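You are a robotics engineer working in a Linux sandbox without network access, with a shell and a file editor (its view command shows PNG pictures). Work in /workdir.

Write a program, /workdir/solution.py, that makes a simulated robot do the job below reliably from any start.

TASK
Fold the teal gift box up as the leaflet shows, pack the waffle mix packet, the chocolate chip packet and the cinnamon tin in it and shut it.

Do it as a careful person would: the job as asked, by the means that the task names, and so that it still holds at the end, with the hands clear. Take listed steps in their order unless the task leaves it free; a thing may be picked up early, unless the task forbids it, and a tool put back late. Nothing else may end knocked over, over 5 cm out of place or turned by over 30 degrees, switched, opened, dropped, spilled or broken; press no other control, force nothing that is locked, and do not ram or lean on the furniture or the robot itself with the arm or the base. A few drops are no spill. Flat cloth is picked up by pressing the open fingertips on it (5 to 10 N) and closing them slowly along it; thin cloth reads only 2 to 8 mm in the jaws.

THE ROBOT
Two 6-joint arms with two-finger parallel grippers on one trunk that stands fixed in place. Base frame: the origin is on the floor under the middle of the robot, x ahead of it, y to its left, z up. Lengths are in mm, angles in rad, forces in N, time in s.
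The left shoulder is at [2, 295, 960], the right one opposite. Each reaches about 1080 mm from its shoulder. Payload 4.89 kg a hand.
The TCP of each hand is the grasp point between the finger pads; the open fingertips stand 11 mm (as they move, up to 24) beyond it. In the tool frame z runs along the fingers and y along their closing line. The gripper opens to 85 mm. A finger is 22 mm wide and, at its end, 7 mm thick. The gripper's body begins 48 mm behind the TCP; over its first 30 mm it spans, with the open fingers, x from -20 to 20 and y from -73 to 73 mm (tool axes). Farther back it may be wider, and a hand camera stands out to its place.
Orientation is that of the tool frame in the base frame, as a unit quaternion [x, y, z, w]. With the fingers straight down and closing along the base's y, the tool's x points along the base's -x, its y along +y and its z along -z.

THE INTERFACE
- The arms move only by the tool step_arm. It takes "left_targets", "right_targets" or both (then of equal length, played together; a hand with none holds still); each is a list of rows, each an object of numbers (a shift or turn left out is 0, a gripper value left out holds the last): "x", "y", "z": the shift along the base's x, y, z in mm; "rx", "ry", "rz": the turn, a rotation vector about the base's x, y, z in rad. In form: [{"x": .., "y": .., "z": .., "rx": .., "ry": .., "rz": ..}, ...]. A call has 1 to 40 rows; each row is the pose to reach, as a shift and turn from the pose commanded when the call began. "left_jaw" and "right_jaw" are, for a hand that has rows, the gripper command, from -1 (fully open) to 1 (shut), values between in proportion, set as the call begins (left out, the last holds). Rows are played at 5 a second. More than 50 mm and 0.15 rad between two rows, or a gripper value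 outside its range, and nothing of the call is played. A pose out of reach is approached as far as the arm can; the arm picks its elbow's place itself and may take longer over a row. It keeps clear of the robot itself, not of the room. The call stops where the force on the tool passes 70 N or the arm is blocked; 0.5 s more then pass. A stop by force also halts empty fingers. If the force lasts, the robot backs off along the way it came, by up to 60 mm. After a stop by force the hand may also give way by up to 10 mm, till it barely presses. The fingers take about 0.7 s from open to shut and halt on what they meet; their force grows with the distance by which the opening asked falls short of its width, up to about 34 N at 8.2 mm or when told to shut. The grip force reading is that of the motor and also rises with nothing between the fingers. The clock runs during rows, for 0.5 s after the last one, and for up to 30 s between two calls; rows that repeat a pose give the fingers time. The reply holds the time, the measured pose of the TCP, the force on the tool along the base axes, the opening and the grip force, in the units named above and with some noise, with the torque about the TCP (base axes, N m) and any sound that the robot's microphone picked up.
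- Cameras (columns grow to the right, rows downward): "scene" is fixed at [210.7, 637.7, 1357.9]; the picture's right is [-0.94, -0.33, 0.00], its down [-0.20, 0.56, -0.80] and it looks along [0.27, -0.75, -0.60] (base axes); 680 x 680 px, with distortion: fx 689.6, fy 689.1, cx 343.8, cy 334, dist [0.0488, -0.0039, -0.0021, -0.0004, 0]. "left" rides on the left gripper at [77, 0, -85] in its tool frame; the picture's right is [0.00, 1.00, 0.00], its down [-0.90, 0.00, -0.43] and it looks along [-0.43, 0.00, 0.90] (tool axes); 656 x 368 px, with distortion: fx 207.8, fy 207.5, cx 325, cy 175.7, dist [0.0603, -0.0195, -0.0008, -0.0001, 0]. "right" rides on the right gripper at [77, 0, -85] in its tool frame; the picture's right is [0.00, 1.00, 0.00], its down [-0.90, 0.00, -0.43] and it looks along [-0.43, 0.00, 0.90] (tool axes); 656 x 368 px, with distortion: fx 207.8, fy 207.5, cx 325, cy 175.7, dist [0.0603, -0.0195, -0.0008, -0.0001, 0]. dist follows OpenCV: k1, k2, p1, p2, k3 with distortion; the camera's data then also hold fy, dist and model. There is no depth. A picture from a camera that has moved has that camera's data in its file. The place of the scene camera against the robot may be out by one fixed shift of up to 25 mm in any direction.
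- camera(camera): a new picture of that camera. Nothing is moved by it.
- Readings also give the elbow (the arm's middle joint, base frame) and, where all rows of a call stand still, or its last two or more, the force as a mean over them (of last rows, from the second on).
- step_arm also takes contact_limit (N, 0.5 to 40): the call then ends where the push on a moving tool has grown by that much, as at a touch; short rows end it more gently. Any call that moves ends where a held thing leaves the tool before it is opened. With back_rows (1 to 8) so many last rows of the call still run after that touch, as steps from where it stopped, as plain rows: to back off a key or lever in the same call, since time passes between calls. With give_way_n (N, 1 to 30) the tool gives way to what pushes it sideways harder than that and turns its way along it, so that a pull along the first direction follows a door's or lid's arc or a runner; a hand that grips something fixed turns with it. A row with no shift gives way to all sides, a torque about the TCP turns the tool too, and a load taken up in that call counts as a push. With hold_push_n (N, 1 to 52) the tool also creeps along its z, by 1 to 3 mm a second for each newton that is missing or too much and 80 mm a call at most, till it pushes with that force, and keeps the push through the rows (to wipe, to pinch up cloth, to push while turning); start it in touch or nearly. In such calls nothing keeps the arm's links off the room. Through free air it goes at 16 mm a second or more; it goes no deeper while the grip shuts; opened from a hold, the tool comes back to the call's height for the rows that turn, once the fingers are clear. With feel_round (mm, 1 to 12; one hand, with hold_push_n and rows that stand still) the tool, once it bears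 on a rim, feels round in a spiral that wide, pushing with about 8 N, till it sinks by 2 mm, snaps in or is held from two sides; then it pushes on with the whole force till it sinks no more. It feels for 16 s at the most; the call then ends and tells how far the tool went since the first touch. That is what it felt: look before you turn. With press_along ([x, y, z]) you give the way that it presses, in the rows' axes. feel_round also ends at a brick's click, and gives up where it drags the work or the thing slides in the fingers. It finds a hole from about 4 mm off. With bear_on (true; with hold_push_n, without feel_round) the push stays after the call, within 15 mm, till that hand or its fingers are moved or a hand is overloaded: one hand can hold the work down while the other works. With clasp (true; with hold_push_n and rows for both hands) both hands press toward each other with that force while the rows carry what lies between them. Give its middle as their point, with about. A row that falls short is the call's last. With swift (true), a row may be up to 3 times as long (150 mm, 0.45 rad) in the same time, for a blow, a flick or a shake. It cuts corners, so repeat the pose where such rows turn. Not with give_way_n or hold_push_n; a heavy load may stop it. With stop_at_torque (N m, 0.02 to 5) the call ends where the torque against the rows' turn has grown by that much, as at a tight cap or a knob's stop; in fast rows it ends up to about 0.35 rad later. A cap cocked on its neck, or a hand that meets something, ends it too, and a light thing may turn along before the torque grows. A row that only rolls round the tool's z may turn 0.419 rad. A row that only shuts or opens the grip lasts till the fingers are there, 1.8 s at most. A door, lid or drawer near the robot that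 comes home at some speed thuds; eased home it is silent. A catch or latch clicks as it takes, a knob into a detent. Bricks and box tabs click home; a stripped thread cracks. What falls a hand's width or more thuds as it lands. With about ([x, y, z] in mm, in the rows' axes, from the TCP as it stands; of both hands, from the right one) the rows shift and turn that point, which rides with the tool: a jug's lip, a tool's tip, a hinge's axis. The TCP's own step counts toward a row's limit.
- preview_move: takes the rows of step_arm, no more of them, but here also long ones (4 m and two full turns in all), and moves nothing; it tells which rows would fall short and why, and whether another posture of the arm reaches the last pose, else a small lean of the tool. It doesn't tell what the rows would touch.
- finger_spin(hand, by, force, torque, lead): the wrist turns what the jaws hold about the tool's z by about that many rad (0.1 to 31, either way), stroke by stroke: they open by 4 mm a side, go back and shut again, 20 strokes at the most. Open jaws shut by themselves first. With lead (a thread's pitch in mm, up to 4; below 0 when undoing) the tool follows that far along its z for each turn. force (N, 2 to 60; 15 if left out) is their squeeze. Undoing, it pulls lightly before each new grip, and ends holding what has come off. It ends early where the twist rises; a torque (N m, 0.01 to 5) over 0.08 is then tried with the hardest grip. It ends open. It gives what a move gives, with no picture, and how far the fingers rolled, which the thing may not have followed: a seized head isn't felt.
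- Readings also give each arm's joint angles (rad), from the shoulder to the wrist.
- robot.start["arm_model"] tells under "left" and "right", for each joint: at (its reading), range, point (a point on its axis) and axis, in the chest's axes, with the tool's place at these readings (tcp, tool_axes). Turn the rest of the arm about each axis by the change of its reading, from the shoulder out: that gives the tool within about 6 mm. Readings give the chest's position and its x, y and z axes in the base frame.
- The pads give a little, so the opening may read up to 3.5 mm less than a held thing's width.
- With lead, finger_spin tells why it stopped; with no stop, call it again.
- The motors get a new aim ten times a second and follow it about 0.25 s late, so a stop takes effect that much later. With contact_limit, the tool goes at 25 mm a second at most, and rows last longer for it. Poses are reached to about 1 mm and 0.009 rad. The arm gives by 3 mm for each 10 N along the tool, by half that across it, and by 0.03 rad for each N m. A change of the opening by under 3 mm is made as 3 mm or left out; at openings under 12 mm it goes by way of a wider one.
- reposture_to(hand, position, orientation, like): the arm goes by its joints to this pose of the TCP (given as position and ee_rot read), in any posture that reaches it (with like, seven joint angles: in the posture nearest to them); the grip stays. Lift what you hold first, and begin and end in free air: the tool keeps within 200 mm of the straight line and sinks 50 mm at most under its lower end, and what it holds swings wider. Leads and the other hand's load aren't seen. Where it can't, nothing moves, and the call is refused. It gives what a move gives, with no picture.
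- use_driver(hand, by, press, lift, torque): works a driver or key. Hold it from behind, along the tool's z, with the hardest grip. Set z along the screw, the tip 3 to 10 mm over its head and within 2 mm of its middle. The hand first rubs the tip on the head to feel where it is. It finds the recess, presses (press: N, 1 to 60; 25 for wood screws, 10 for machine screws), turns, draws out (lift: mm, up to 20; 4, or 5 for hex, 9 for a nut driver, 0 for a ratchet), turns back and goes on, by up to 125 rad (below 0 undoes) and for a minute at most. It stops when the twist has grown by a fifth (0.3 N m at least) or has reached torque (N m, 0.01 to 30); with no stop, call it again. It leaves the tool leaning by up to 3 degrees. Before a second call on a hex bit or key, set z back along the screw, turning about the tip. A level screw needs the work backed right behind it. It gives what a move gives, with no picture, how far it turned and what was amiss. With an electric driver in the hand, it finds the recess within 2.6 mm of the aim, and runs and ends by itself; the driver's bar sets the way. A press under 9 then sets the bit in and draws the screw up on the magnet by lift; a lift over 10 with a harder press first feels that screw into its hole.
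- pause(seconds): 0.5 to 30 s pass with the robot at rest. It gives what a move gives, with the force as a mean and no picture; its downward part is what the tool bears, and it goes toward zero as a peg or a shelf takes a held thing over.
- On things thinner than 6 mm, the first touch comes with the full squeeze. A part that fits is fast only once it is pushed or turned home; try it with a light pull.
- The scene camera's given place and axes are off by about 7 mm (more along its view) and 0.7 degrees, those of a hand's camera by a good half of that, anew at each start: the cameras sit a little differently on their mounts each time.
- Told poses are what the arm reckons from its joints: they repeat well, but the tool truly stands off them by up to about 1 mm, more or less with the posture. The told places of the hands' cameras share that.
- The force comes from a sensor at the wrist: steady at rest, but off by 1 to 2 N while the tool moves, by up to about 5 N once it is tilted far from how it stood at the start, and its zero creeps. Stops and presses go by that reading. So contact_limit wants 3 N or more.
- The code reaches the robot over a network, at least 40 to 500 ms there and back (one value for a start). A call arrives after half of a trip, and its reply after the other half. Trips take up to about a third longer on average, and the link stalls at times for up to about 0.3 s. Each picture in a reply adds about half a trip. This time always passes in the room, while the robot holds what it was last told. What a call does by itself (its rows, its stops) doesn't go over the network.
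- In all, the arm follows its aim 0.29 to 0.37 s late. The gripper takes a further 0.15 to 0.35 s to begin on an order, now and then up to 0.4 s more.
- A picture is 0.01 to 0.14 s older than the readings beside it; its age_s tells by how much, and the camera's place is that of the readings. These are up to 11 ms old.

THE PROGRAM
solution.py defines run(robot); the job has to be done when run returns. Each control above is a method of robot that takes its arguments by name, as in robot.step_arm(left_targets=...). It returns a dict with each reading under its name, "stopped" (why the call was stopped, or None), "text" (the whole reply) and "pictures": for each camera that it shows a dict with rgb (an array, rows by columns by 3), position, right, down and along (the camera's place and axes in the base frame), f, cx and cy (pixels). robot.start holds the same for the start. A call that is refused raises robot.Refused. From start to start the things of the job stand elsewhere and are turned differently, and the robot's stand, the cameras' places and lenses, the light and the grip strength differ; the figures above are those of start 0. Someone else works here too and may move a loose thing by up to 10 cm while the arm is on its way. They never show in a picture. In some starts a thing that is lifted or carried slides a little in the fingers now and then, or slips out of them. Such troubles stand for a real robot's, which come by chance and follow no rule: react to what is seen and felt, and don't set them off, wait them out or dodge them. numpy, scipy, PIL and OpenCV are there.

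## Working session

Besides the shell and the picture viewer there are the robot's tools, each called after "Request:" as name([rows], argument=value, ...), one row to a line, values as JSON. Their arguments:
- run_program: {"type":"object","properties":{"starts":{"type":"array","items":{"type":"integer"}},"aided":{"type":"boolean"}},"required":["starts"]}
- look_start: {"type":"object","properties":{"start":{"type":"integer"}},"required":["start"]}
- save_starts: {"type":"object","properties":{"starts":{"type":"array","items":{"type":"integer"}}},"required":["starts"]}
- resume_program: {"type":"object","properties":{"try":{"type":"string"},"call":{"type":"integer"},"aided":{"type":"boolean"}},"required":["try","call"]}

Start 0 reads:
clock: 0.0
left_position: [558.8, 40.0, 1062.4]
left_ee_rot: [0.0, 1.0, 0.0, 0.0]
left_ft_force: [0.0, 0.0, 0.0]
left_ft_torque: [0.0, 0.0, 0.0]
left_finger_gap: 85.0
left_gripper_force: 0.0
left_joint angles: [0.436, 0.3, 0.0, 1.429, 1.728, 1.571, 0.435]
left_elbow: [170.9, 360.9, 1365.9]
right_position: [579.8, -353.7, 988.9]
right_ee_rot: [0.0, 1.0, 0.0, 0.0]
right_ft_force: [0.0, 0.0, 0.0]
right_ft_torque: [0.0, 0.0, 0.0]
right_finger_gap: 85.0
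right_gripper_force: 0.1
right_joint angles: [-0.133, 0.106, 0.0, 1.862, 1.969, 1.571, -0.133]
right_elbow: [105.0, -419.1, 1383.0]
chest position: [0.1, 0.0, 960.1]
chest axes: [[1.0, 0.0004, 0.0], [-0.0004, 1.0, 0.0], [0.0, 0.0, 1.0]]
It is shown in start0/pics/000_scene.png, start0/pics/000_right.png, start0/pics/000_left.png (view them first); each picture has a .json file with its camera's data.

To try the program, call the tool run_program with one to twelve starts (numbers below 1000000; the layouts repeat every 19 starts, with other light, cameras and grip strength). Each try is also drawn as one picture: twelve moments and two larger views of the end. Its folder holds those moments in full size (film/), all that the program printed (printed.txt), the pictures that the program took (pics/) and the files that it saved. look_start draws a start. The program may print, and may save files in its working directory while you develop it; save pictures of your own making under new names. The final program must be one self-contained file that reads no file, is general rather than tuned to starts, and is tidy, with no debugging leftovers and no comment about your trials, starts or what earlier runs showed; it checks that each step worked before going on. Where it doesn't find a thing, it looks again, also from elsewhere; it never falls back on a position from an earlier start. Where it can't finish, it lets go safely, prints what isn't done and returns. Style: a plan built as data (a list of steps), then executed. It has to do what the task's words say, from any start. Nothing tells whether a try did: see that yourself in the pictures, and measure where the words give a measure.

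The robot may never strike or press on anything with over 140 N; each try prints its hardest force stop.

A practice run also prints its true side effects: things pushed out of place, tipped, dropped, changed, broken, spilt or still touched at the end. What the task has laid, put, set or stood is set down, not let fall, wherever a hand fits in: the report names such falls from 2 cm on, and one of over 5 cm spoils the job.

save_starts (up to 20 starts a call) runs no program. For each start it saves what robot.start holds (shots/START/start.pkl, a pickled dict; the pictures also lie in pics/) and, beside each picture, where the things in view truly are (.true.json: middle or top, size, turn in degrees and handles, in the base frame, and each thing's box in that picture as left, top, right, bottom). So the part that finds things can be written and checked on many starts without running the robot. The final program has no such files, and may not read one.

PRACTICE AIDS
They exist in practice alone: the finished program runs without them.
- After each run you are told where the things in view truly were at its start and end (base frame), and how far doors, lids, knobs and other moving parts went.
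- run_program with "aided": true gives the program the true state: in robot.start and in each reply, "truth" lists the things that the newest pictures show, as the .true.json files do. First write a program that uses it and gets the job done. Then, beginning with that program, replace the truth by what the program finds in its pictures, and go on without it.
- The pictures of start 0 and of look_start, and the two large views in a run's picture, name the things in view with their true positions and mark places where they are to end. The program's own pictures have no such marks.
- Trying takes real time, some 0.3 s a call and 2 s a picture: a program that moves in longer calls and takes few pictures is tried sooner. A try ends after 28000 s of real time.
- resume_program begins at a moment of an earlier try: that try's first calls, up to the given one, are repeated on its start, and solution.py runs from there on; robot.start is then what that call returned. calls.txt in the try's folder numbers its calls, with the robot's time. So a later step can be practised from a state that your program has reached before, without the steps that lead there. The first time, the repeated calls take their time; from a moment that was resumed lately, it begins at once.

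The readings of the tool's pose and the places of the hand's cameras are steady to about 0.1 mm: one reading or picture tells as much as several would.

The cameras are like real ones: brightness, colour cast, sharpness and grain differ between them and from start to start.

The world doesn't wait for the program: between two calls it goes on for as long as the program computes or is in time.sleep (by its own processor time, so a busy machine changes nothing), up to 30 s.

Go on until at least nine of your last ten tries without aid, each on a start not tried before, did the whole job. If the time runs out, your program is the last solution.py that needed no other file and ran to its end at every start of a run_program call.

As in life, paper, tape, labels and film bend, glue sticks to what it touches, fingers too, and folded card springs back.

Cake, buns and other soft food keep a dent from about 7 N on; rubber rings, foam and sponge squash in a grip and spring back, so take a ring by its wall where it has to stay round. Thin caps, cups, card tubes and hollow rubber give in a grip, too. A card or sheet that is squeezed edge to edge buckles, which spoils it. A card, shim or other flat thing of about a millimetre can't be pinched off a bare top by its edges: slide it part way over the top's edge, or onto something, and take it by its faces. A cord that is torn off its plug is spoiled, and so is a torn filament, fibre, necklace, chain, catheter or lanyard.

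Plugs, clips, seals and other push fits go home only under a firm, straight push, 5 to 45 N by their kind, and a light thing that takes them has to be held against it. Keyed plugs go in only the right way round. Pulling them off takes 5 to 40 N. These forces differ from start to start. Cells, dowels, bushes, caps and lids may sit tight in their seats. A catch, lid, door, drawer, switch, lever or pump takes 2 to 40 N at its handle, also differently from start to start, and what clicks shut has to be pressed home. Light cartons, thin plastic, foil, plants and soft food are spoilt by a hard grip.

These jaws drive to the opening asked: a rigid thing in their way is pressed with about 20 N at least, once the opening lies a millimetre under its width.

```bash
cd /workdir; ls -laR . | head -50; cat start0/pics/*.json; nproc; free -g; python3 -V
```

```text
.:
total 16
drwxr-xr-x  4 agent agent 4096 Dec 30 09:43 .
drwxr-xr-x 22 root  root  4096 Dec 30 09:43 ..
drwxr-xr-x  2 agent agent 4096 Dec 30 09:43 pics
drwxr-xr-x  3 agent agent 4096 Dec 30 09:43 start0

./pics:
total 8
drwxr-xr-x 2 agent agent 4096 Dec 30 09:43 .
drwxr-xr-x 4 agent agent 4096 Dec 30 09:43 ..

./start0:
total 12
drwxr-xr-x 3 agent agent 4096 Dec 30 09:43 .
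drwxr-xr-x 4 agent agent 4096 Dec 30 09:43 ..
drwxr-xr-x 2 agent agent 4096 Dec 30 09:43 pics

./start0/pics:
total 1300
drwxr-xr-x 2 agent agent   4096 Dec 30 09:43 .
drwxr-xr-x 3 agent agent   4096 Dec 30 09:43 ..
-rw-r--r-- 1 agent agent    272 Jan  1  1970 000_left.json
-rw-r--r-- 1 agent agent 362807 Jan  1  1970 000_left.png
-rw-r--r-- 1 agent agent    273 Jan  1  1970 000_right.json
-rw-r--r-- 1 agent agent 292416 Jan  1  1970 000_right.png
-rw-r--r-- 1 agent agent    277 Jan  1  1970 000_scene.json
-rw-r--r-- 1 agent agent 647978 Jan  1  1970 000_scene.png
{"position": [482.5, 40.5, 1146.2], "right": [0.0006, 1.0, 0.0011], "down": [0.9021, -0.0011, 0.4316], "along": [0.4316, 0.0007, -0.9021], "f": 207.8, "cx": 325.0, "cy": 175.7, "fy": 207.5, "dist": [0.0603, -0.0195, -0.0008, -0.0001, 0], "model": "radial", "age_s": 0.103}{"position": [502.9, -354.2, 1073.1], "right": [0.0003, 1.0, 0.0018], "down": [0.9015, -0.001, 0.4329], "along": [0.4329, 0.0015, -0.9015], "f": 207.8, "cx": 325.0, "cy": 175.7, "fy": 207.5, "dist": [0.0603, -0.0195, -0.0008, -0.0001, 0], "model": "radial", "age_s": 0.122}{"position": [210.7, 637.7, 1357.9], "right": [-0.9425, -0.3343, 0.0], "down": [-0.2002, 0.5645, -0.8008], "along": [0.2677, -0.7547, -0.5989], "f": 689.6, "cx": 343.8, "cy": 334.0, "fy": 689.1, "dist": [0.0488, -0.0039, -0.0021, -0.0004, 0], "model": "radial", "age_s": 0.103}2
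               total        used        free      shared  buff/cache   available
Mem:               3           0           3           0           0           3
Swap:              0           0           0
Python 3.13.15
```

View /workdir/start0/pics/000_scene.png

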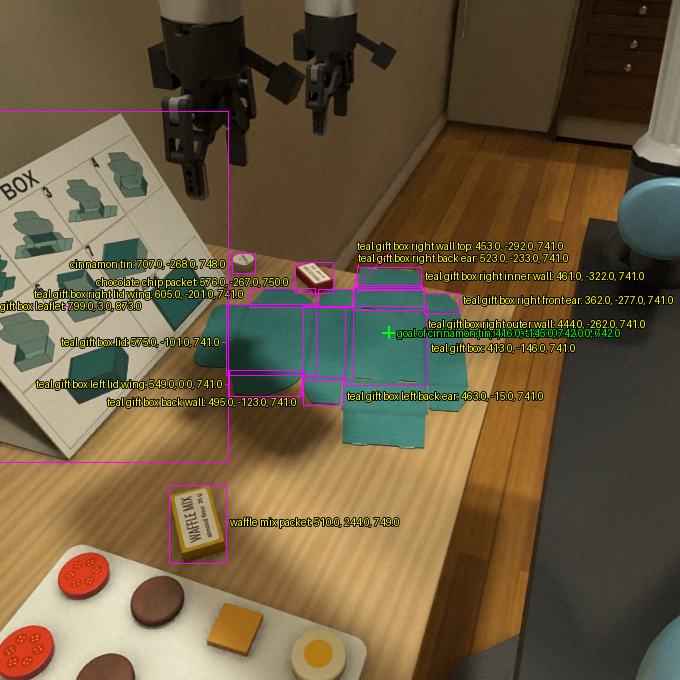

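View /workdir/start0/pics/000_right.png

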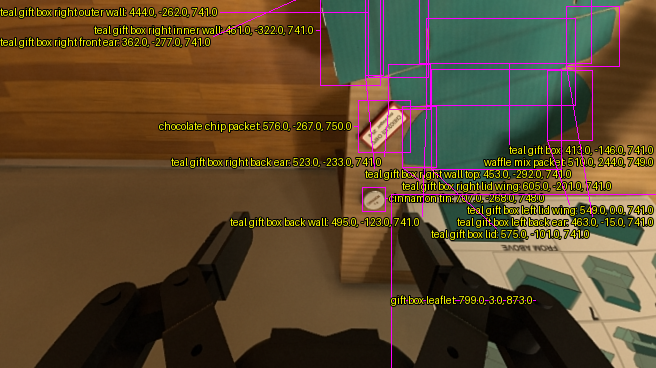

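View /workdir/start0/pics/000_left.png

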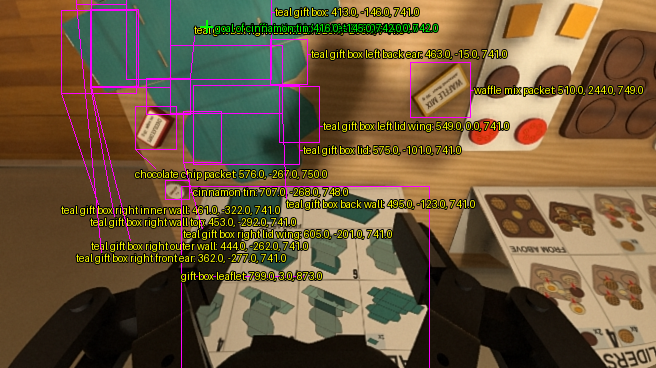

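Request:
save_starts(starts=[0,1,2,3,4,5,6,7,8,9,10,11,12,13,14,15,16,17,18])

```text
shots/0: start.pkl, pics/000_scene.true.json, pics/000_right.true.json, pics/000_left.true.json
shots/1: start.pkl, pics/000_scene.true.json, pics/000_right.true.json, pics/000_left.true.json
shots/2: start.pkl, pics/000_scene.true.json, pics/000_right.true.json, pics/000_left.true.json
shots/3: start.pkl, pics/000_scene.true.json, pics/000_right.true.json, pics/000_left.true.json
shots/4: start.pkl, pics/000_scene.true.json, pics/000_right.true.json, pics/000_left.true.json
shots/5: start.pkl, pics/000_scene.true.json, pics/000_right.true.json, pics/000_left.true.json
shots/6: start.pkl, pics/000_scene.true.json, pics/000_right.true.json, pics/000_left.true.json
shots/7: start.pkl, pics/000_scene.true.json, pics/000_right.true.json, pics/000_left.true.json
shots/8: start.pkl, pics/000_scene.true.json, pics/000_right.true.json, pics/000_left.true.json
shots/9: start.pkl, pics/000_scene.true.json, pics/000_right.true.json, pics/000_left.true.json
shots/10: start.pkl, pics/000_scene.true.json, pics/000_right.true.json, pics/000_left.true.json
shots/11: start.pkl, pics/000_scene.true.json, pics/000_right.true.json, pics/000_left.true.json
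shots/12: start.pkl, pics/000_scene.true.json, pics/000_right.true.json, pics/000_left.true.json
shots/13: start.pkl, pics/000_scene.true.json, pics/000_right.true.json, pics/000_left.true.json
shots/14: start.pkl, pics/000_scene.true.json, pics/000_right.true.json, pics/000_left.true.json
shots/15: start.pkl, pics/000_scene.true.json, pics/000_right.true.json, pics/000_left.true.json
shots/16: start.pkl, pics/000_scene.true.json, pics/000_right.true.json, pics/000_left.true.json
shots/17: start.pkl, pics/000_scene.true.json, pics/000_right.true.json, pics/000_left.true.json
shots/18: start.pkl, pics/000_scene.true.json, pics/000_right.true.json, pics/000_left.true.json
```

```bash
cd /workdir; ls -R shots/0; cat shots/0/pics/000_scene.true.json; python3 -c "
import pickle
d=pickle.load(open('shots/0/start.pkl','rb'))
for k,v in d.items():
    if k=='pictures':
        for c,p in v.items(): print(c,{a:(b if a!='rgb' else b.shape) for a,b in p.items()})
    else: print(k,v)
"; pip list 2>/dev/null
```

```text
shots/0:
pics
start.pkl

shots/0/pics:
000_left.json
000_left.png
000_left.true.json
000_right.json
000_right.png
000_right.true.json
000_scene.json
000_scene.png
000_scene.true.json
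{"time_s": 0.0, "things": [{"name": "teal gift box", "centre": [413.0, -146.0, 741.0], "size": [181.0, 112.0, 2.0], "yaw": -75.0, "tilt": 0, "foot_top_z": [740.0, 742.0], "box": [345, 306, 427, 385]}, {"name": "waffle mix packet", "centre": [510.0, 244.0, 749.0], "size": [80.0, 44.0, 18.0], "yaw": -50.0, "tilt": 0, "foot_top_z": [740.0, 758.0], "box": [169, 485, 226, 563]}, {"name": "teal gift box inside", "top": [416.0, -145.0, 742.0], "size": [142.0, 86.0], "yaw": -75.0}, {"name": "chocolate chip packet", "centre": [576.0, -267.0, 750.0], "size": [70.0, 36.0, 17.0], "yaw": -40.0, "tilt": 2, "foot_top_z": [740.0, 759.0], "box": [295, 262, 333, 293]}, {"name": "cinnamon tin", "centre": [707.0, -268.0, 748.0], "size": [40.0, 40.0, 17.0], "yaw": 135.0, "tilt": 0, "foot_top_z": [740.0, 757.0], "box": [232, 253, 255, 273]}, {"name": "teal gift box right inner wall", "centre": [461.0, -322.0, 741.0], "handles": [[467.0, -342.0, 741.0]], "moves": "turns", "axis": [-0.96, -0.27, 0.0], "pivot": [453.0, -294.0, 741.0], "now": -0.0, "shut_open": [90.0, 0.0], "box": [357, 267, 421, 289]}, {"name": "teal gift box right back ear", "centre": [523.0, -233.0, 741.0], "handles": [[524.0, -252.0, 741.0]], "moves": "turns", "axis": [-0.96, -0.27, 0.0], "pivot": [518.0, -208.0, 741.0], "now": -0.0, "shut_open": [90.0, 0.0], "box": [318, 289, 354, 307]}, {"name": "teal gift box right wall top", "centre": [453.0, -292.0, 741.0], "moves": "turns", "axis": [-0.96, -0.27, 0.0], "pivot": [452.0, -289.0, 741.0], "now": -0.0, "shut_open": [90.0, 0.0], "box": [357, 285, 422, 290]}, {"name": "teal gift box right lid wing", "centre": [605.0, -201.0, 741.0], "handles": [[621.0, -217.0, 741.0]], "moves": "turns", "axis": [-0.96, -0.27, 0.0], "pivot": [596.0, -181.0, 741.0], "now": 0.0, "shut_open": [90.0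, 0.0], "box": [250, 288, 315, 307]}, {"name": "teal gift box right outer wall", "centre": [444.0, -262.0, 741.0], "moves": "turns", "axis": [-0.96, -0.27, 0.0], "pivot": [437.0, -234.0, 741.0], "now": -0.0, "shut_open": [90.0, 0.0], "box": [353, 287, 424, 310]}, {"name": "teal gift box left lid wing", "centre": [549.0, 0.0, 741.0], "handles": [[555.0, 23.0, 741.0]], "moves": "turns", "axis": [0.96, 0.27, 0.0], "pivot": [552.0, -22.0, 741.0], "now": 0.0, "shut_open": [90.0, 0.0], "box": [229, 370, 302, 396]}, {"name": "gift box leaflet", "centre": [799.0, 3.0, 873.0], "size": [420.0, 193.0, 265.0], "yaw": -89.0, "tilt": 0, "foot_top_z": [740.0, 1005.0], "box": [-7, 111, 228, 462]}, {"name": "teal gift box right front ear", "centre": [362.0, -277.0, 741.0], "handles": [[371.0, -295.0, 741.0]], "moves": "turns", "axis": [-0.96, -0.27, 0.0], "pivot": [354.0, -254.0, 741.0], "now": -0.0, "shut_open": [90.0, 0.0], "box": [424, 293, 459, 313]}, {"name": "teal gift box left back ear", "centre": [463.0, -15.0, 741.0], "handles": [[454.0, 3.0, 741.0]], "moves": "turns", "axis": [0.96, 0.27, 0.0], "pivot": [471.0, -38.0, 741.0], "now": 0.0, "shut_open": [90.0, 0.0], "box": [303, 377, 343, 405]}, {"name": "teal gift box back wall", "centre": [495.0, -123.0, 741.0], "moves": "turns", "axis": [0.27, -0.96, 0.0], "pivot": [466.0, -131.0, 741.0], "now": -0.0, "shut_open": [90.0, 0.0], "box": [303, 306, 353, 380]}, {"name": "teal gift box lid", "centre": [575.0, -101.0, 741.0], "moves": "turns", "axis": [0.27, -0.96, 0.0], "pivot": [522.0, -116.0, 741.0], "now": 0.0, "shut_open": [90.0, 0.0], "box": [226, 304, 316, 375]}]}stopped None
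text clock: 0.0
left_position: [558.8, 40.0, 1062.4]
left_ee_rot: [0.0, 1.0, 0.0, 0.0]
left_ft_force: [0.0, 0.0, 0.0]
left_ft_torque: [0.0, 0.0, 0.0]
left_finger_gap: 85.0
left_gripper_force: 0.0
left_joint angles: [0.436, 0.3, 0.0, 1.429, 1.728, 1.571, 0.435]
left_elbow: [170.9, 360.9, 1365.9]
right_position: [579.8, -353.7, 988.9]
right_ee_rot: [0.0, 1.0, 0.0, 0.0]
right_ft_force: [0.0, 0.0, 0.0]
right_ft_torque: [0.0, 0.0, 0.0]
right_finger_gap: 85.0
right_gripper_force: 0.1
right_joint angles: [-0.133, 0.106, 0.0, 1.862, 1.969, 1.571, -0.133]
right_elbow: [105.0, -419.1, 1383.0]
chest position: [0.1, 0.0, 960.1]
chest axes: [[1.0, 0.0004, 0.0], [-0.0004, 1.0, 0.0], [0.0, 0.0, 1.0]]
clock 0.0
left_position [558.8, 40.0, 1062.4]
left_ee_rot [0.0, 1.0, 0.0, 0.0]
left_ft_force [0.0, 0.0, 0.0]
left_ft_torque [0.0, 0.0, 0.0]
left_finger_gap 85.0
left_gripper_force 0.0
left_joint angles [0.436, 0.3, 0.0, 1.429, 1.728, 1.571, 0.435]
left_elbow [170.9, 360.9, 1365.9]
right_position [579.8, -353.7, 988.9]
right_ee_rot [0.0, 1.0, 0.0, 0.0]
right_ft_force [0.0, 0.0, 0.0]
right_ft_torque [0.0, 0.0, 0.0]
right_finger_gap 85.0
right_gripper_force 0.1
right_joint angles [-0.133, 0.106, 0.0, 1.862, 1.969, 1.571, -0.133]
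right_elbow [105.0, -419.1, 1383.0]
chest position [0.1, 0.0, 960.1]
chest axes [[1.0, 0.0004, 0.0], [-0.0004, 1.0, 0.0], [0.0, 0.0, 1.0]]
scene {'position': array([ 210.7,  637.7, 1357.9]), 'right': array([-0.9425, -0.3343,  0.    ]), 'down': array([-0.2002,  0.5645, -0.8008]), 'along': array([ 0.2677, -0.7547, -0.5989]), 'f': 689.6, 'cx': 343.8, 'cy': 334.0, 'fy': 689.1, 'dist': array([ 0.0488, -0.0039, -0.0021, -0.0004,  0.    ]), 'model': 'radial', 'age_s': 0.103, 'rgb': (680, 680, 3)}
right {'position': array([ 502.9, -354.2, 1073.1]), 'right': array([3.0e-04, 1.0e+00, 1.8e-03]), 'down': array([ 0.9015, -0.001 ,  0.4329]), 'along': array([ 0.4329,  0.0015, -0.9015]), 'f': 207.8, 'cx': 325.0, 'cy': 175.7, 'fy': 207.5, 'dist': array([ 0.0603, -0.0195, -0.0008, -0.0001,  0.    ]), 'model': 'radial', 'age_s': 0.122, 'rgb': (368, 656, 3)}
left {'position': array([ 482.5,   40.5, 1146.2]), 'right': array([6.0e-04, 1.0e+00, 1.1e-03]), 'down': array([ 0.9021, -0.0011,  0.4316]), 'along': array([ 4.316e-01,  7.000e-04, -9.021e-01]), 'f': 207.8, 'cx': 325.0, 'cy': 175.7, 'fy': 207.5, 'dist': array([ 0.0603, -0.0195, -0.0008, -0.0001,  0.    ]), 'model': 'radial', 'age_s': 0.103, 'rgb': (368, 656, 3)}
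arm_model {'left': {'at': [0.43563, 0.29985, 0.0, 1.42855, 1.7277, 1.57027, 0.43546], 'range': [[-2.96706, 2.96706], [-1.65806, 1.95477], [0.0, 0.0], [0.03491, 2.86234], [-1.15192, 4.76475], [-2.96706, 2.96706], [-3.05433, 3.05433]], 'point': [[60.0, 420.0, 0.0], [1.8, 294.9, 0.0], [1.8, 294.9, 0.0], [170.9, 360.7, 406.0], [521.9, 197.3, 344.5], [468.3, 82.2, 344.5], [558.9, 40.0, 244.4]], 'axis': [[0.0, 0.0, -1.0], [0.4219, 0.9066, 0.0], [0.0, 0.0, 0.0], [0.4219, 0.9066, 0.0], [-0.4219, -0.9066, 0.0], [0.9066, -0.4219, -0.0006], [0.0008, 0.0001, 1.0]], 'slides': [False, False, False, False, False, False, False], 'tcp': [558.8, 40.0, 102.4], 'tool_axes': [[-1.0, 0.0001, 0.0008], [0.0001, 1.0, -0.0001], [-0.0008, -0.0001, -1.0]]}, 'right': {'at': [-0.13282, 0.10559, 0.0, 1.86227, 1.96838, 1.57027, -0.13317], 'range': [[-2.96706, 2.96706], [-1.65806, 1.95477], [0.0, 0.0], [0.03491, 2.86234], [-1.15192, 4.76475], [-2.96706, 2.96706], [-3.05433, 3.05433]], 'point': [[60.0, -420.0, 0.0], [78.3, -283.2, 0.0], [78.3, -283.2, 0.0], [105.3, -419.0, 422.6], [463.6, -466.9, 271.0], [480.5, -341.0, 271.0], [579.6, -354.2, 171.1]], 'axis': [[0.0, 0.0, 1.0], [0.1325, 0.9912, 0.0], [0.0, 0.0, 0.0], [0.1325, 0.9912, 0.0], [-0.1325, -0.9912, 0.0], [-0.9912, 0.1325, -0.0005], [0.0005, 0.0005, -1.0]], 'slides': [False, False, False, False, False, False, False], 'tcp': [579.7, -354.1, 29.0], 'tool_axes': [[-1.0, -0.0002, -0.0005], [-0.0002, 1.0, 0.0005], [0.0005, 0.0005, -1.0]]}}
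```

View /workdir/shots/0/pics/000_scene.png

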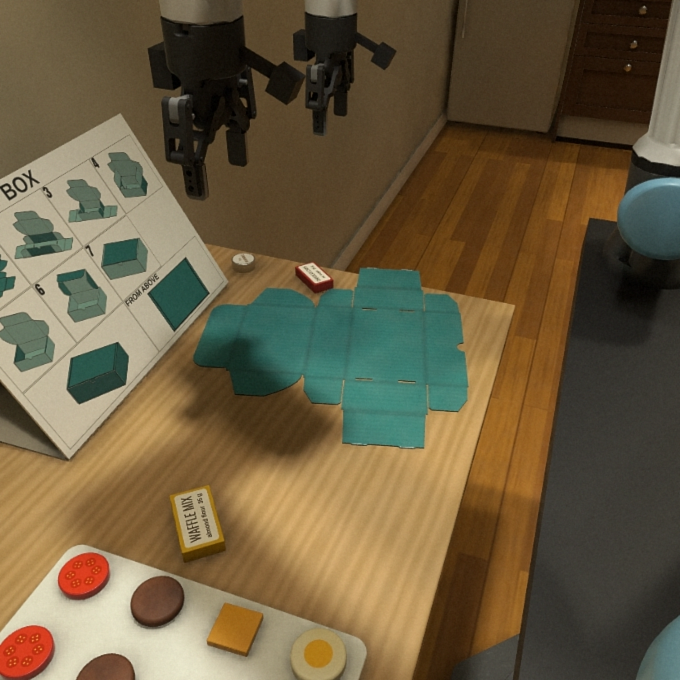

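```bash
cd /workdir; mkdir -p tmp; python3 -c "
from PIL import Image
import json
for g,ids in enumerate([range(1,7),range(7,13),range(13,19)]):
    M=Image.new('RGB',(680*3,680*2))
    for k,i in enumerate(ids):
        M.paste(Image.open(f'shots/{i}/pics/000_scene.png'),((k%3)*680,(k//3)*680))
    M.save(f'tmp/m{g}.png')
import glob,pickle
for i in range(19):
    th={}
    for f in glob.glob(f'shots/{i}/pics/*.true.json'):
        for t in json.load(open(f))['things']: th[t['name']]=t
    d=pickle.load(open(f'shots/{i}/start.pkl','rb'))
    print(i,d['left_position'],d['right_position'],d['chest position'],d['pictures']['scene']['position'])
    for n,t in th.items():
        if 'moves' in t: continue
        print('   ',n,t.get('centre',t.get('top')),t.get('size'),t.get('yaw'),t.get('foot_top_z'))
"
```

```text
0 [558.8, 40.0, 1062.4] [579.8, -353.7, 988.9] [0.1, 0.0, 960.1] [ 210.7  637.7 1357.9]
    teal gift box [413.0, -146.0, 741.0] [181.0, 112.0, 2.0] -75.0 [740.0, 742.0]
    waffle mix packet [510.0, 244.0, 749.0] [80.0, 44.0, 18.0] -50.0 [740.0, 758.0]
    teal gift box inside [416.0, -145.0, 742.0] [142.0, 86.0] -75.0 None
    chocolate chip packet [576.0, -267.0, 750.0] [70.0, 36.0, 17.0] -40.0 [740.0, 759.0]
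    cinnamon tin [707.0, -268.0, 748.0] [40.0, 40.0, 17.0] 135.0 [740.0, 757.0]
    gift box leaflet [799.0, 3.0, 873.0] [420.0, 193.0, 265.0] -89.0 [740.0, 1005.0]
1 [545.3, 130.2, 1046.2] [648.8, -429.4, 1046.1] [-0.0, 0.1, 960.0] [ 270.9   16.5 1681.7]
    teal gift box [460.0, -181.0, 741.0] [181.0, 112.0, 2.0] -68.0 [740.0, 742.0]
    waffle mix packet [547.0, 190.0, 749.0] [80.0, 44.0, 18.0] -27.0 [740.0, 758.0]
    teal gift box inside [464.0, -180.0, 742.0] [142.0, 86.0] -68.0 None
    chocolate chip packet [724.0, -202.0, 748.0] [70.0, 36.0, 17.0] -91.0 [740.0, 757.0]
    cinnamon tin [635.0, -240.0, 750.0] [40.0, 40.0, 17.0] -151.0 [739.0, 761.0]
    sausage patty [548.0, 291.0, 753.0] [50.0, 50.0, 12.0] -87.0 [747.0, 759.0]
    cheese square [464.0, 290.0, 751.0] [40.0, 40.0, 9.0] -87.0 [747.0, 756.0]
    tomato slice [630.0, 290.0, 752.0] [48.0, 48.0, 10.0] -87.0 [747.0, 757.0]
    filling platter [506.0, 332.0, 743.0] [152.0, 328.0, 7.0] -90.0 [740.0, 747.0]
2 [654.0, 147.8, 975.6] [680.7, -414.8, 1050.2] [-0.1, 0.1, 960.0] [ 251.1 -203.1 1746. ]
    teal gift box [397.0, -23.0, 741.0] [181.0, 112.0, 2.0] -86.0 [740.0, 742.0]
    waffle mix packet [560.0, 249.0, 749.0] [80.0, 44.0, 18.0] -160.0 [740.0, 758.0]
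    teal gift box inside [401.0, -23.0, 742.0] [142.0, 86.0] -86.0 None
    chocolate chip packet [558.0, -232.0, 748.0] [70.0, 36.0, 17.0] -42.0 [740.0, 757.0]
    cinnamon tin [704.0, -275.0, 748.0] [40.0, 40.0, 17.0] -114.0 [740.0, 757.0]
    gift box leaflet [801.0, 7.0, 873.0] [420.0, 193.0, 265.0] -96.0 [740.0, 1005.0]
    tomato slice [580.0, 340.0, 752.0] [48.0, 48.0, 10.0] -87.0 [747.0, 757.0]
    sausage patty [498.0, 341.0, 753.0] [50.0, 50.0, 12.0] -87.0 [747.0, 759.0]
3 [495.1, 353.6, 989.6] [595.5, -211.4, 991.9] [0.0, 0.0, 959.9] [ 214.6 -598.  1304.1]
    teal gift box [399.0, 126.0, 741.0] [181.0, 112.0, 2.0] -128.0 [740.0, 742.0]
    waffle mix packet [588.0, 343.0, 749.0] [80.0, 44.0, 18.0] 167.0 [740.0, 758.0]
    teal gift box inside [402.0, 124.0, 742.0] [142.0, 86.0] -128.0 None
    chocolate chip packet [475.0, -152.0, 748.0] [70.0, 36.0, 17.0] 124.0 [740.0, 757.0]
    cinnamon tin [585.0, -186.0, 748.0] [40.0, 40.0, 17.0] -108.0 [740.0, 757.0]
    tomato slice [530.0, 523.0, 752.0] [48.0, 48.0, 10.0] -98.0 [747.0, 757.0]
    sausage patty [448.0, 524.0, 753.0] [50.0, 50.0, 12.0] -98.0 [747.0, 759.0]
    cheese square [364.0, 440.0, 751.0] [40.0, 40.0, 9.0] -87.0 [747.0, 756.0]
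    filling platter [406.0, 482.0, 743.0] [152.0, 328.0, 7.0] -90.0 [740.0, 747.0]
4 [679.5, 367.1, 1061.8] [617.0, -202.9, 1014.9] [-0.2, 0.1, 959.9] [  38.7  610.6 1295.6]
    teal gift box [449.0, 68.0, 741.0] [181.0, 112.0, 2.0] -122.0 [740.0, 742.0]
    waffle mix packet [591.0, 287.0, 749.0] [80.0, 44.0, 18.0] 94.0 [740.0, 758.0]
    teal gift box inside [452.0, 66.0, 742.0] [142.0, 86.0] -122.0 None
    chocolate chip packet [536.0, -203.0, 748.0] [70.0, 36.0, 17.0] 94.0 [740.0, 757.0]
    cinnamon tin [659.0, -189.0, 748.0] [40.0, 40.0, 17.0] -32.0 [740.0, 757.0]
    tomato slice [630.0, 473.0, 752.0] [48.0, 48.0, 10.0] -98.0 [747.0, 757.0]
    sausage patty [548.0, 474.0, 753.0] [50.0, 50.0, 12.0] -98.0 [747.0, 759.0]
    filling platter [506.0, 432.0, 743.0] [152.0, 328.0, 7.0] -90.0 [740.0, 747.0]
5 [658.6, 302.9, 1075.4] [605.8, -317.4, 1009.2] [-0.2, 0.1, 959.9] [ 212.8 -670.2 1316.6]
    teal gift box [428.0, 50.0, 741.0] [181.0, 112.0, 2.0] -105.0 [740.0, 742.0]
    waffle mix packet [653.0, 227.0, 749.0] [80.0, 44.0, 18.0] 54.0 [740.0, 758.0]
    teal gift box inside [431.0, 49.0, 742.0] [142.0, 86.0] -105.0 None
    chocolate chip packet [585.0, -194.0, 748.0] [70.0, 36.0, 17.0] -66.0 [740.0, 757.0]
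    cinnamon tin [761.0, -187.0, 748.0] [40.0, 40.0, 17.0] 133.0 [740.0, 757.0]
    tomato slice [630.0, 474.0, 752.0] [48.0, 48.0, 10.0] -98.0 [747.0, 757.0]
    sausage patty [547.0, 474.0, 753.0] [50.0, 50.0, 12.0] -98.0 [747.0, 759.0]
    gift box leaflet [846.0, 89.0, 873.0] [420.0, 193.0, 265.0] -89.0 [740.0, 1005.0]
    filling platter [506.0, 432.0, 743.0] [152.0, 328.0, 7.0] -90.0 [740.0, 747.0]
    cheese square [464.0, 391.0, 751.0] [40.0, 40.0, 9.0] -87.0 [747.0, 756.0]
6 [556.2, 68.1, 1065.5] [554.8, -575.4, 1073.2] [0.0, -0.1, 960.1] [ 121.6  206.2 1572.6]
    teal gift box [395.0, -176.0, 741.0] [181.0, 112.0, 2.0] -90.0 [740.0, 742.0]
    waffle mix packet [533.0, 128.0, 749.0] [80.0, 44.0, 18.0] 156.0 [740.0, 758.0]
    teal gift box inside [399.0, -176.0, 742.0] [142.0, 86.0] -90.0 None
    chocolate chip packet [508.0, -382.0, 748.0] [70.0, 36.0, 17.0] 142.0 [740.0, 757.0]
    cinnamon tin [699.0, -372.0, 748.0] [40.0, 40.0, 17.0] 18.0 [740.0, 757.0]
    tomato slice [530.0, 324.0, 752.0] [48.0, 48.0, 10.0] -98.0 [747.0, 757.0]
    gift box leaflet [770.0, -116.0, 873.0] [420.0, 193.0, 265.0] -89.0 [740.0, 1005.0]
    sausage patty [447.0, 241.0, 753.0] [50.0, 50.0, 12.0] -87.0 [747.0, 759.0]
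    cheese square [364.0, 241.0, 751.0] [40.0, 40.0, 9.0] -87.0 [747.0, 756.0]
7 [560.6, 17.8, 1046.1] [637.7, -445.8, 1005.8] [-0.2, 0.1, 959.9] [  24.4 -585.8 1401.8]
    teal gift box [446.0, -109.0, 741.0] [181.0, 112.0, 2.0] -84.0 [740.0, 742.0]
    waffle mix packet [603.0, 83.0, 749.0] [80.0, 44.0, 18.0] -179.0 [740.0, 758.0]
    teal gift box inside [450.0, -108.0, 742.0] [142.0, 86.0] -84.0 None
    chocolate chip packet [519.0, -370.0, 748.0] [70.0, 36.0, 17.0] -9.0 [740.0, 757.0]
    cinnamon tin [675.0, -299.0, 748.0] [40.0, 40.0, 17.0] 156.0 [740.0, 757.0]
8 [655.0, 258.8, 1038.4] [536.5, -286.5, 998.4] [-0.1, -0.0, 960.3] [ 307.5  607.4 1407. ]
    teal gift box [405.0, 39.0, 741.0] [181.0, 112.0, 2.0] -86.0 [740.0, 742.0]
    waffle mix packet [589.0, 263.0, 749.0] [80.0, 44.0, 18.0] -18.0 [740.0, 758.0]
    teal gift box inside [409.0, 39.0, 742.0] [142.0, 86.0] -86.0 None
    chocolate chip packet [505.0, -200.0, 748.0] [70.0, 36.0, 17.0] -164.0 [740.0, 757.0]
    cinnamon tin [644.0, -166.0, 748.0] [40.0, 40.0, 17.0] -155.0 [740.0, 757.0]
    tomato slice [580.0, 390.0, 752.0] [48.0, 48.0, 10.0] -87.0 [747.0, 757.0]
    gift box leaflet [827.0, 50.0, 873.0] [420.0, 193.0, 265.0] -91.0 [740.0, 1005.0]
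    sausage patty [498.0, 391.0, 753.0] [50.0, 50.0, 12.0] -87.0 [747.0, 759.0]
9 [551.3, 100.8, 1014.4] [596.4, -493.7, 1004.4] [-0.1, -0.1, 960.1] [-194.5 1031.7 1717.3]
    teal gift box [395.0, -114.0, 741.0] [181.0, 112.0, 2.0] -79.0 [740.0, 742.0]
    waffle mix packet [498.0, 143.0, 749.0] [80.0, 44.0, 18.0] -113.0 [740.0, 758.0]
    teal gift box inside [399.0, -113.0, 742.0] [142.0, 86.0] -79.0 None
    chocolate chip packet [641.0, -327.0, 748.0] [70.0, 36.0, 17.0] 72.0 [740.0, 757.0]
    cinnamon tin [566.0, -282.0, 748.0] [40.0, 40.0, 17.0] -151.0 [740.0, 757.0]
    tomato slice [580.0, 241.0, 752.0] [48.0, 48.0, 10.0] -87.0 [747.0, 757.0]
    sausage patty [497.0, 241.0, 753.0] [50.0, 50.0, 12.0] -87.0 [747.0, 759.0]
    cheese square [414.0, 241.0, 751.0] [40.0, 40.0, 9.0] -87.0 [747.0, 756.0]
    filling platter [456.0, 282.0, 743.0] [152.0, 328.0, 7.0] -90.0 [740.0, 747.0]
10 [702.0, 295.2, 1003.2] [652.8, -282.2, 1003.7] [0.0, -0.1, 959.9] [ 159.7 -679.4 1377.5]
    teal gift box [313.0, 45.0, 741.0] [181.0, 112.0, 2.0] -67.0 [740.0, 742.0]
    waffle mix packet [543.0, 259.0, 749.0] [80.0, 44.0, 18.0] -4.0 [740.0, 758.0]
    teal gift box inside [317.0, 47.0, 742.0] [142.0, 86.0] -67.0 None
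    chocolate chip packet [515.0, -150.0, 748.0] [70.0, 36.0, 17.0] 89.0 [740.0, 757.0]
    cinnamon tin [485.0, -229.0, 748.0] [40.0, 40.0, 17.0] -3.0 [740.0, 757.0]
    tomato slice [530.0, 473.0, 752.0] [48.0, 48.0, 10.0] -98.0 [747.0, 757.0]
    gift box leaflet [771.0, 10.0, 873.0] [420.0, 193.0, 265.0] -91.0 [740.0, 1005.0]
    sausage patty [448.0, 474.0, 753.0] [50.0, 50.0, 12.0] -98.0 [747.0, 759.0]
    slider leaflet [747.0, 622.0, 873.0] [420.0, 193.0, 265.0] -90.0 [740.0, 1005.0]
    filling platter [406.0, 432.0, 743.0] [152.0, 328.0, 7.0] -90.0 [740.0, 747.0]
11 [642.1, 73.5, 988.1] [653.4, -282.0, 988.5] [-0.1, 0.1, 960.0] [  73.8   30.8 1647.8]
    teal gift box [301.0, -103.0, 741.0] [181.0, 112.0, 2.0] -106.0 [740.0, 742.0]
    waffle mix packet [502.0, 147.0, 749.0] [80.0, 44.0, 18.0] -59.0 [740.0, 758.0]
    teal gift box inside [305.0, -104.0, 742.0] [142.0, 86.0] -106.0 None
    chocolate chip packet [537.0, -306.0, 748.0] [70.0, 36.0, 17.0] -88.0 [740.0, 757.0]
    cinnamon tin [620.0, -242.0, 748.0] [40.0, 40.0, 17.0] 19.0 [740.0, 757.0]
    gift box leaflet [777.0, -65.0, 873.0] [420.0, 193.0, 265.0] -90.0 [740.0, 1005.0]
    tomato slice [530.0, 290.0, 752.0] [48.0, 48.0, 10.0] -87.0 [747.0, 757.0]
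    sausage patty [448.0, 291.0, 753.0] [50.0, 50.0, 12.0] -87.0 [747.0, 759.0]
12 [545.6, 128.4, 984.6] [552.5, -483.7, 1024.6] [-0.0, 0.1, 960.1] [ 244.4 -507.6 1550.4]
    teal gift box [526.0, -101.0, 741.0] [181.0, 112.0, 2.0] -91.0 [740.0, 742.0]
    waffle mix packet [641.0, 136.0, 749.0] [80.0, 44.0, 18.0] -60.0 [740.0, 758.0]
    teal gift box inside [530.0, -101.0, 742.0] [142.0, 86.0] -91.0 None
    chocolate chip packet [669.0, -308.0, 748.0] [70.0, 36.0, 17.0] -180.0 [740.0, 757.0]
    cinnamon tin [560.0, -318.0, 750.0] [40.0, 40.0, 17.0] -120.0 [739.0, 761.0]
    cheese square [514.0, 291.0, 751.0] [40.0, 40.0, 9.0] -87.0 [747.0, 756.0]
    sausage patty [597.0, 291.0, 753.0] [50.0, 50.0, 12.0] -87.0 [747.0, 759.0]
    egg round [431.0, 291.0, 753.0] [51.0, 51.0, 13.0] -87.0 [747.0, 760.0]
    tomato slice [680.0, 291.0, 752.0] [48.0, 48.0, 10.0] -87.0 [747.0, 757.0]
    filling platter [556.0, 332.0, 743.0] [152.0, 328.0, 7.0] -90.0 [740.0, 747.0]
13 [646.8, 253.6, 997.6] [680.5, -268.5, 1003.4] [0.0, 0.0, 960.2] [  80.3   59.5 1700.7]
    teal gift box [347.0, 6.0, 741.0] [181.0, 112.0, 2.0] -72.0 [740.0, 742.0]
    waffle mix packet [534.0, 228.0, 749.0] [80.0, 44.0, 18.0] -123.0 [740.0, 758.0]
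    teal gift box inside [351.0, 8.0, 742.0] [142.0, 86.0] -72.0 None
    chocolate chip packet [525.0, -136.0, 748.0] [70.0, 36.0, 17.0] 41.0 [740.0, 757.0]
    cinnamon tin [696.0, -230.0, 748.0] [40.0, 40.0, 17.0] 64.0 [740.0, 757.0]
    gift box leaflet [764.0, 47.0, 873.0] [420.0, 193.0, 265.0] -84.0 [740.0, 1005.0]
    tomato slice [530.0, 473.0, 752.0] [48.0, 48.0, 10.0] -98.0 [747.0, 757.0]
    sausage patty [448.0, 474.0, 753.0] [50.0, 50.0, 12.0] -98.0 [747.0, 759.0]
14 [622.7, 377.7, 1020.6] [545.6, -129.6, 1081.5] [-0.1, -0.1, 960.0] [ 144.9  742.3 1314.6]
    teal gift box [426.0, 130.0, 741.0] [181.0, 112.0, 2.0] -59.0 [740.0, 742.0]
    waffle mix packet [698.0, 294.0, 750.0] [80.0, 44.0, 18.0] -103.0 [740.0, 760.0]
    teal gift box inside [430.0, 132.0, 742.0] [142.0, 86.0] -59.0 None
    chocolate chip packet [384.0, -152.0, 748.0] [70.0, 36.0, 17.0] -159.0 [740.0, 757.0]
    cinnamon tin [571.0, -132.0, 748.0] [40.0, 40.0, 17.0] -95.0 [740.0, 757.0]
    tomato slice [580.0, 473.0, 752.0] [48.0, 48.0, 10.0] -98.0 [747.0, 757.0]
    sausage patty [498.0, 474.0, 753.0] [50.0, 50.0, 12.0] -98.0 [747.0, 759.0]
    filling platter [456.0, 432.0, 743.0] [152.0, 328.0, 7.0] -90.0 [740.0, 747.0]
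    cheese square [414.0, 473.0, 751.0] [40.0, 40.0, 9.0] -98.0 [747.0, 756.0]
15 [639.9, 184.4, 1002.3] [600.3, -294.9, 1060.3] [-0.0, 0.0, 959.9] [ 208.  -588.8 1362.8]
    teal gift box [506.0, -7.0, 741.0] [181.0, 112.0, 2.0] -115.0 [740.0, 742.0]
    waffle mix packet [618.0, 141.0, 751.0] [80.0, 44.0, 18.0] 175.0 [742.0, 760.0]
    teal gift box inside [509.0, -8.0, 742.0] [142.0, 86.0] -115.0 None
    chocolate chip packet [626.0, -274.0, 748.0] [70.0, 36.0, 17.0] 129.0 [740.0, 757.0]
    cinnamon tin [703.0, -237.0, 748.0] [40.0, 40.0, 17.0] -9.0 [740.0, 757.0]
    tomato slice [630.0, 373.0, 752.0] [48.0, 48.0, 10.0] -98.0 [747.0, 757.0]
    sausage patty [548.0, 374.0, 753.0] [50.0, 50.0, 12.0] -98.0 [747.0, 759.0]
    cheese square [464.0, 290.0, 751.0] [40.0, 40.0, 9.0] -87.0 [747.0, 756.0]
16 [629.6, 162.6, 1076.2] [546.3, -316.6, 972.9] [0.0, -0.1, 960.1] [  19.9  982.1 1857.2]
    teal gift box [546.0, -121.0, 741.0] [181.0, 112.0, 2.0] 14.0 [740.0, 742.0]
    waffle mix packet [723.0, 136.0, 749.0] [80.0, 44.0, 18.0] -90.0 [740.0, 758.0]
    teal gift box inside [545.0, -117.0, 742.0] [142.0, 86.0] 14.0 None
    chocolate chip packet [613.0, -313.0, 748.0] [70.0, 36.0, 17.0] -74.0 [740.0, 757.0]
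    cinnamon tin [684.0, -276.0, 748.0] [40.0, 40.0, 17.0] -31.0 [740.0, 757.0]
    tomato slice [630.0, 291.0, 752.0] [48.0, 48.0, 10.0] -87.0 [747.0, 757.0]
    sausage patty [547.0, 291.0, 753.0] [50.0, 50.0, 12.0] -87.0 [747.0, 759.0]
17 [617.9, 176.8, 1067.3] [620.0, -360.8, 1080.8] [-0.0, 0.1, 960.1] [ 108.8  557.6 1333.8]
    teal gift box [446.0, -55.0, 741.0] [181.0, 112.0, 2.0] -123.0 [740.0, 742.0]
    waffle mix packet [524.0, 232.0, 749.0] [80.0, 44.0, 18.0] 74.0 [740.0, 758.0]
    teal gift box inside [449.0, -57.0, 742.0] [142.0, 86.0] -123.0 None
    chocolate chip packet [607.0, -222.0, 750.0] [70.0, 36.0, 17.0] 114.0 [742.0, 759.0]
    cinnamon tin [508.0, -290.0, 748.0] [40.0, 40.0, 17.0] 100.0 [740.0, 757.0]
    tomato slice [580.0, 341.0, 752.0] [48.0, 48.0, 10.0] -87.0 [747.0, 757.0]
    sausage patty [497.0, 341.0, 753.0] [50.0, 50.0, 12.0] -87.0 [747.0, 759.0]
    gift box leaflet [804.0, -65.0, 873.0] [420.0, 193.0, 265.0] -88.0 [740.0, 1005.0]
18 [547.9, 119.4, 1043.5] [581.9, -269.5, 976.9] [0.0, -0.1, 960.1] [ 253.6  624.  1443.6]
    teal gift box [509.0, -94.0, 741.0] [181.0, 112.0, 2.0] -128.0 [740.0, 742.0]
    waffle mix packet [658.0, 280.0, 749.0] [80.0, 44.0, 18.0] -154.0 [740.0, 758.0]
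    teal gift box inside [512.0, -96.0, 742.0] [142.0, 86.0] -128.0 None
    chocolate chip packet [710.0, -125.0, 750.0] [70.0, 36.0, 17.0] -103.0 [742.0, 759.0]
    cinnamon tin [616.0, -247.0, 750.0] [40.0, 40.0, 17.0] 129.0 [742.0, 759.0]
```

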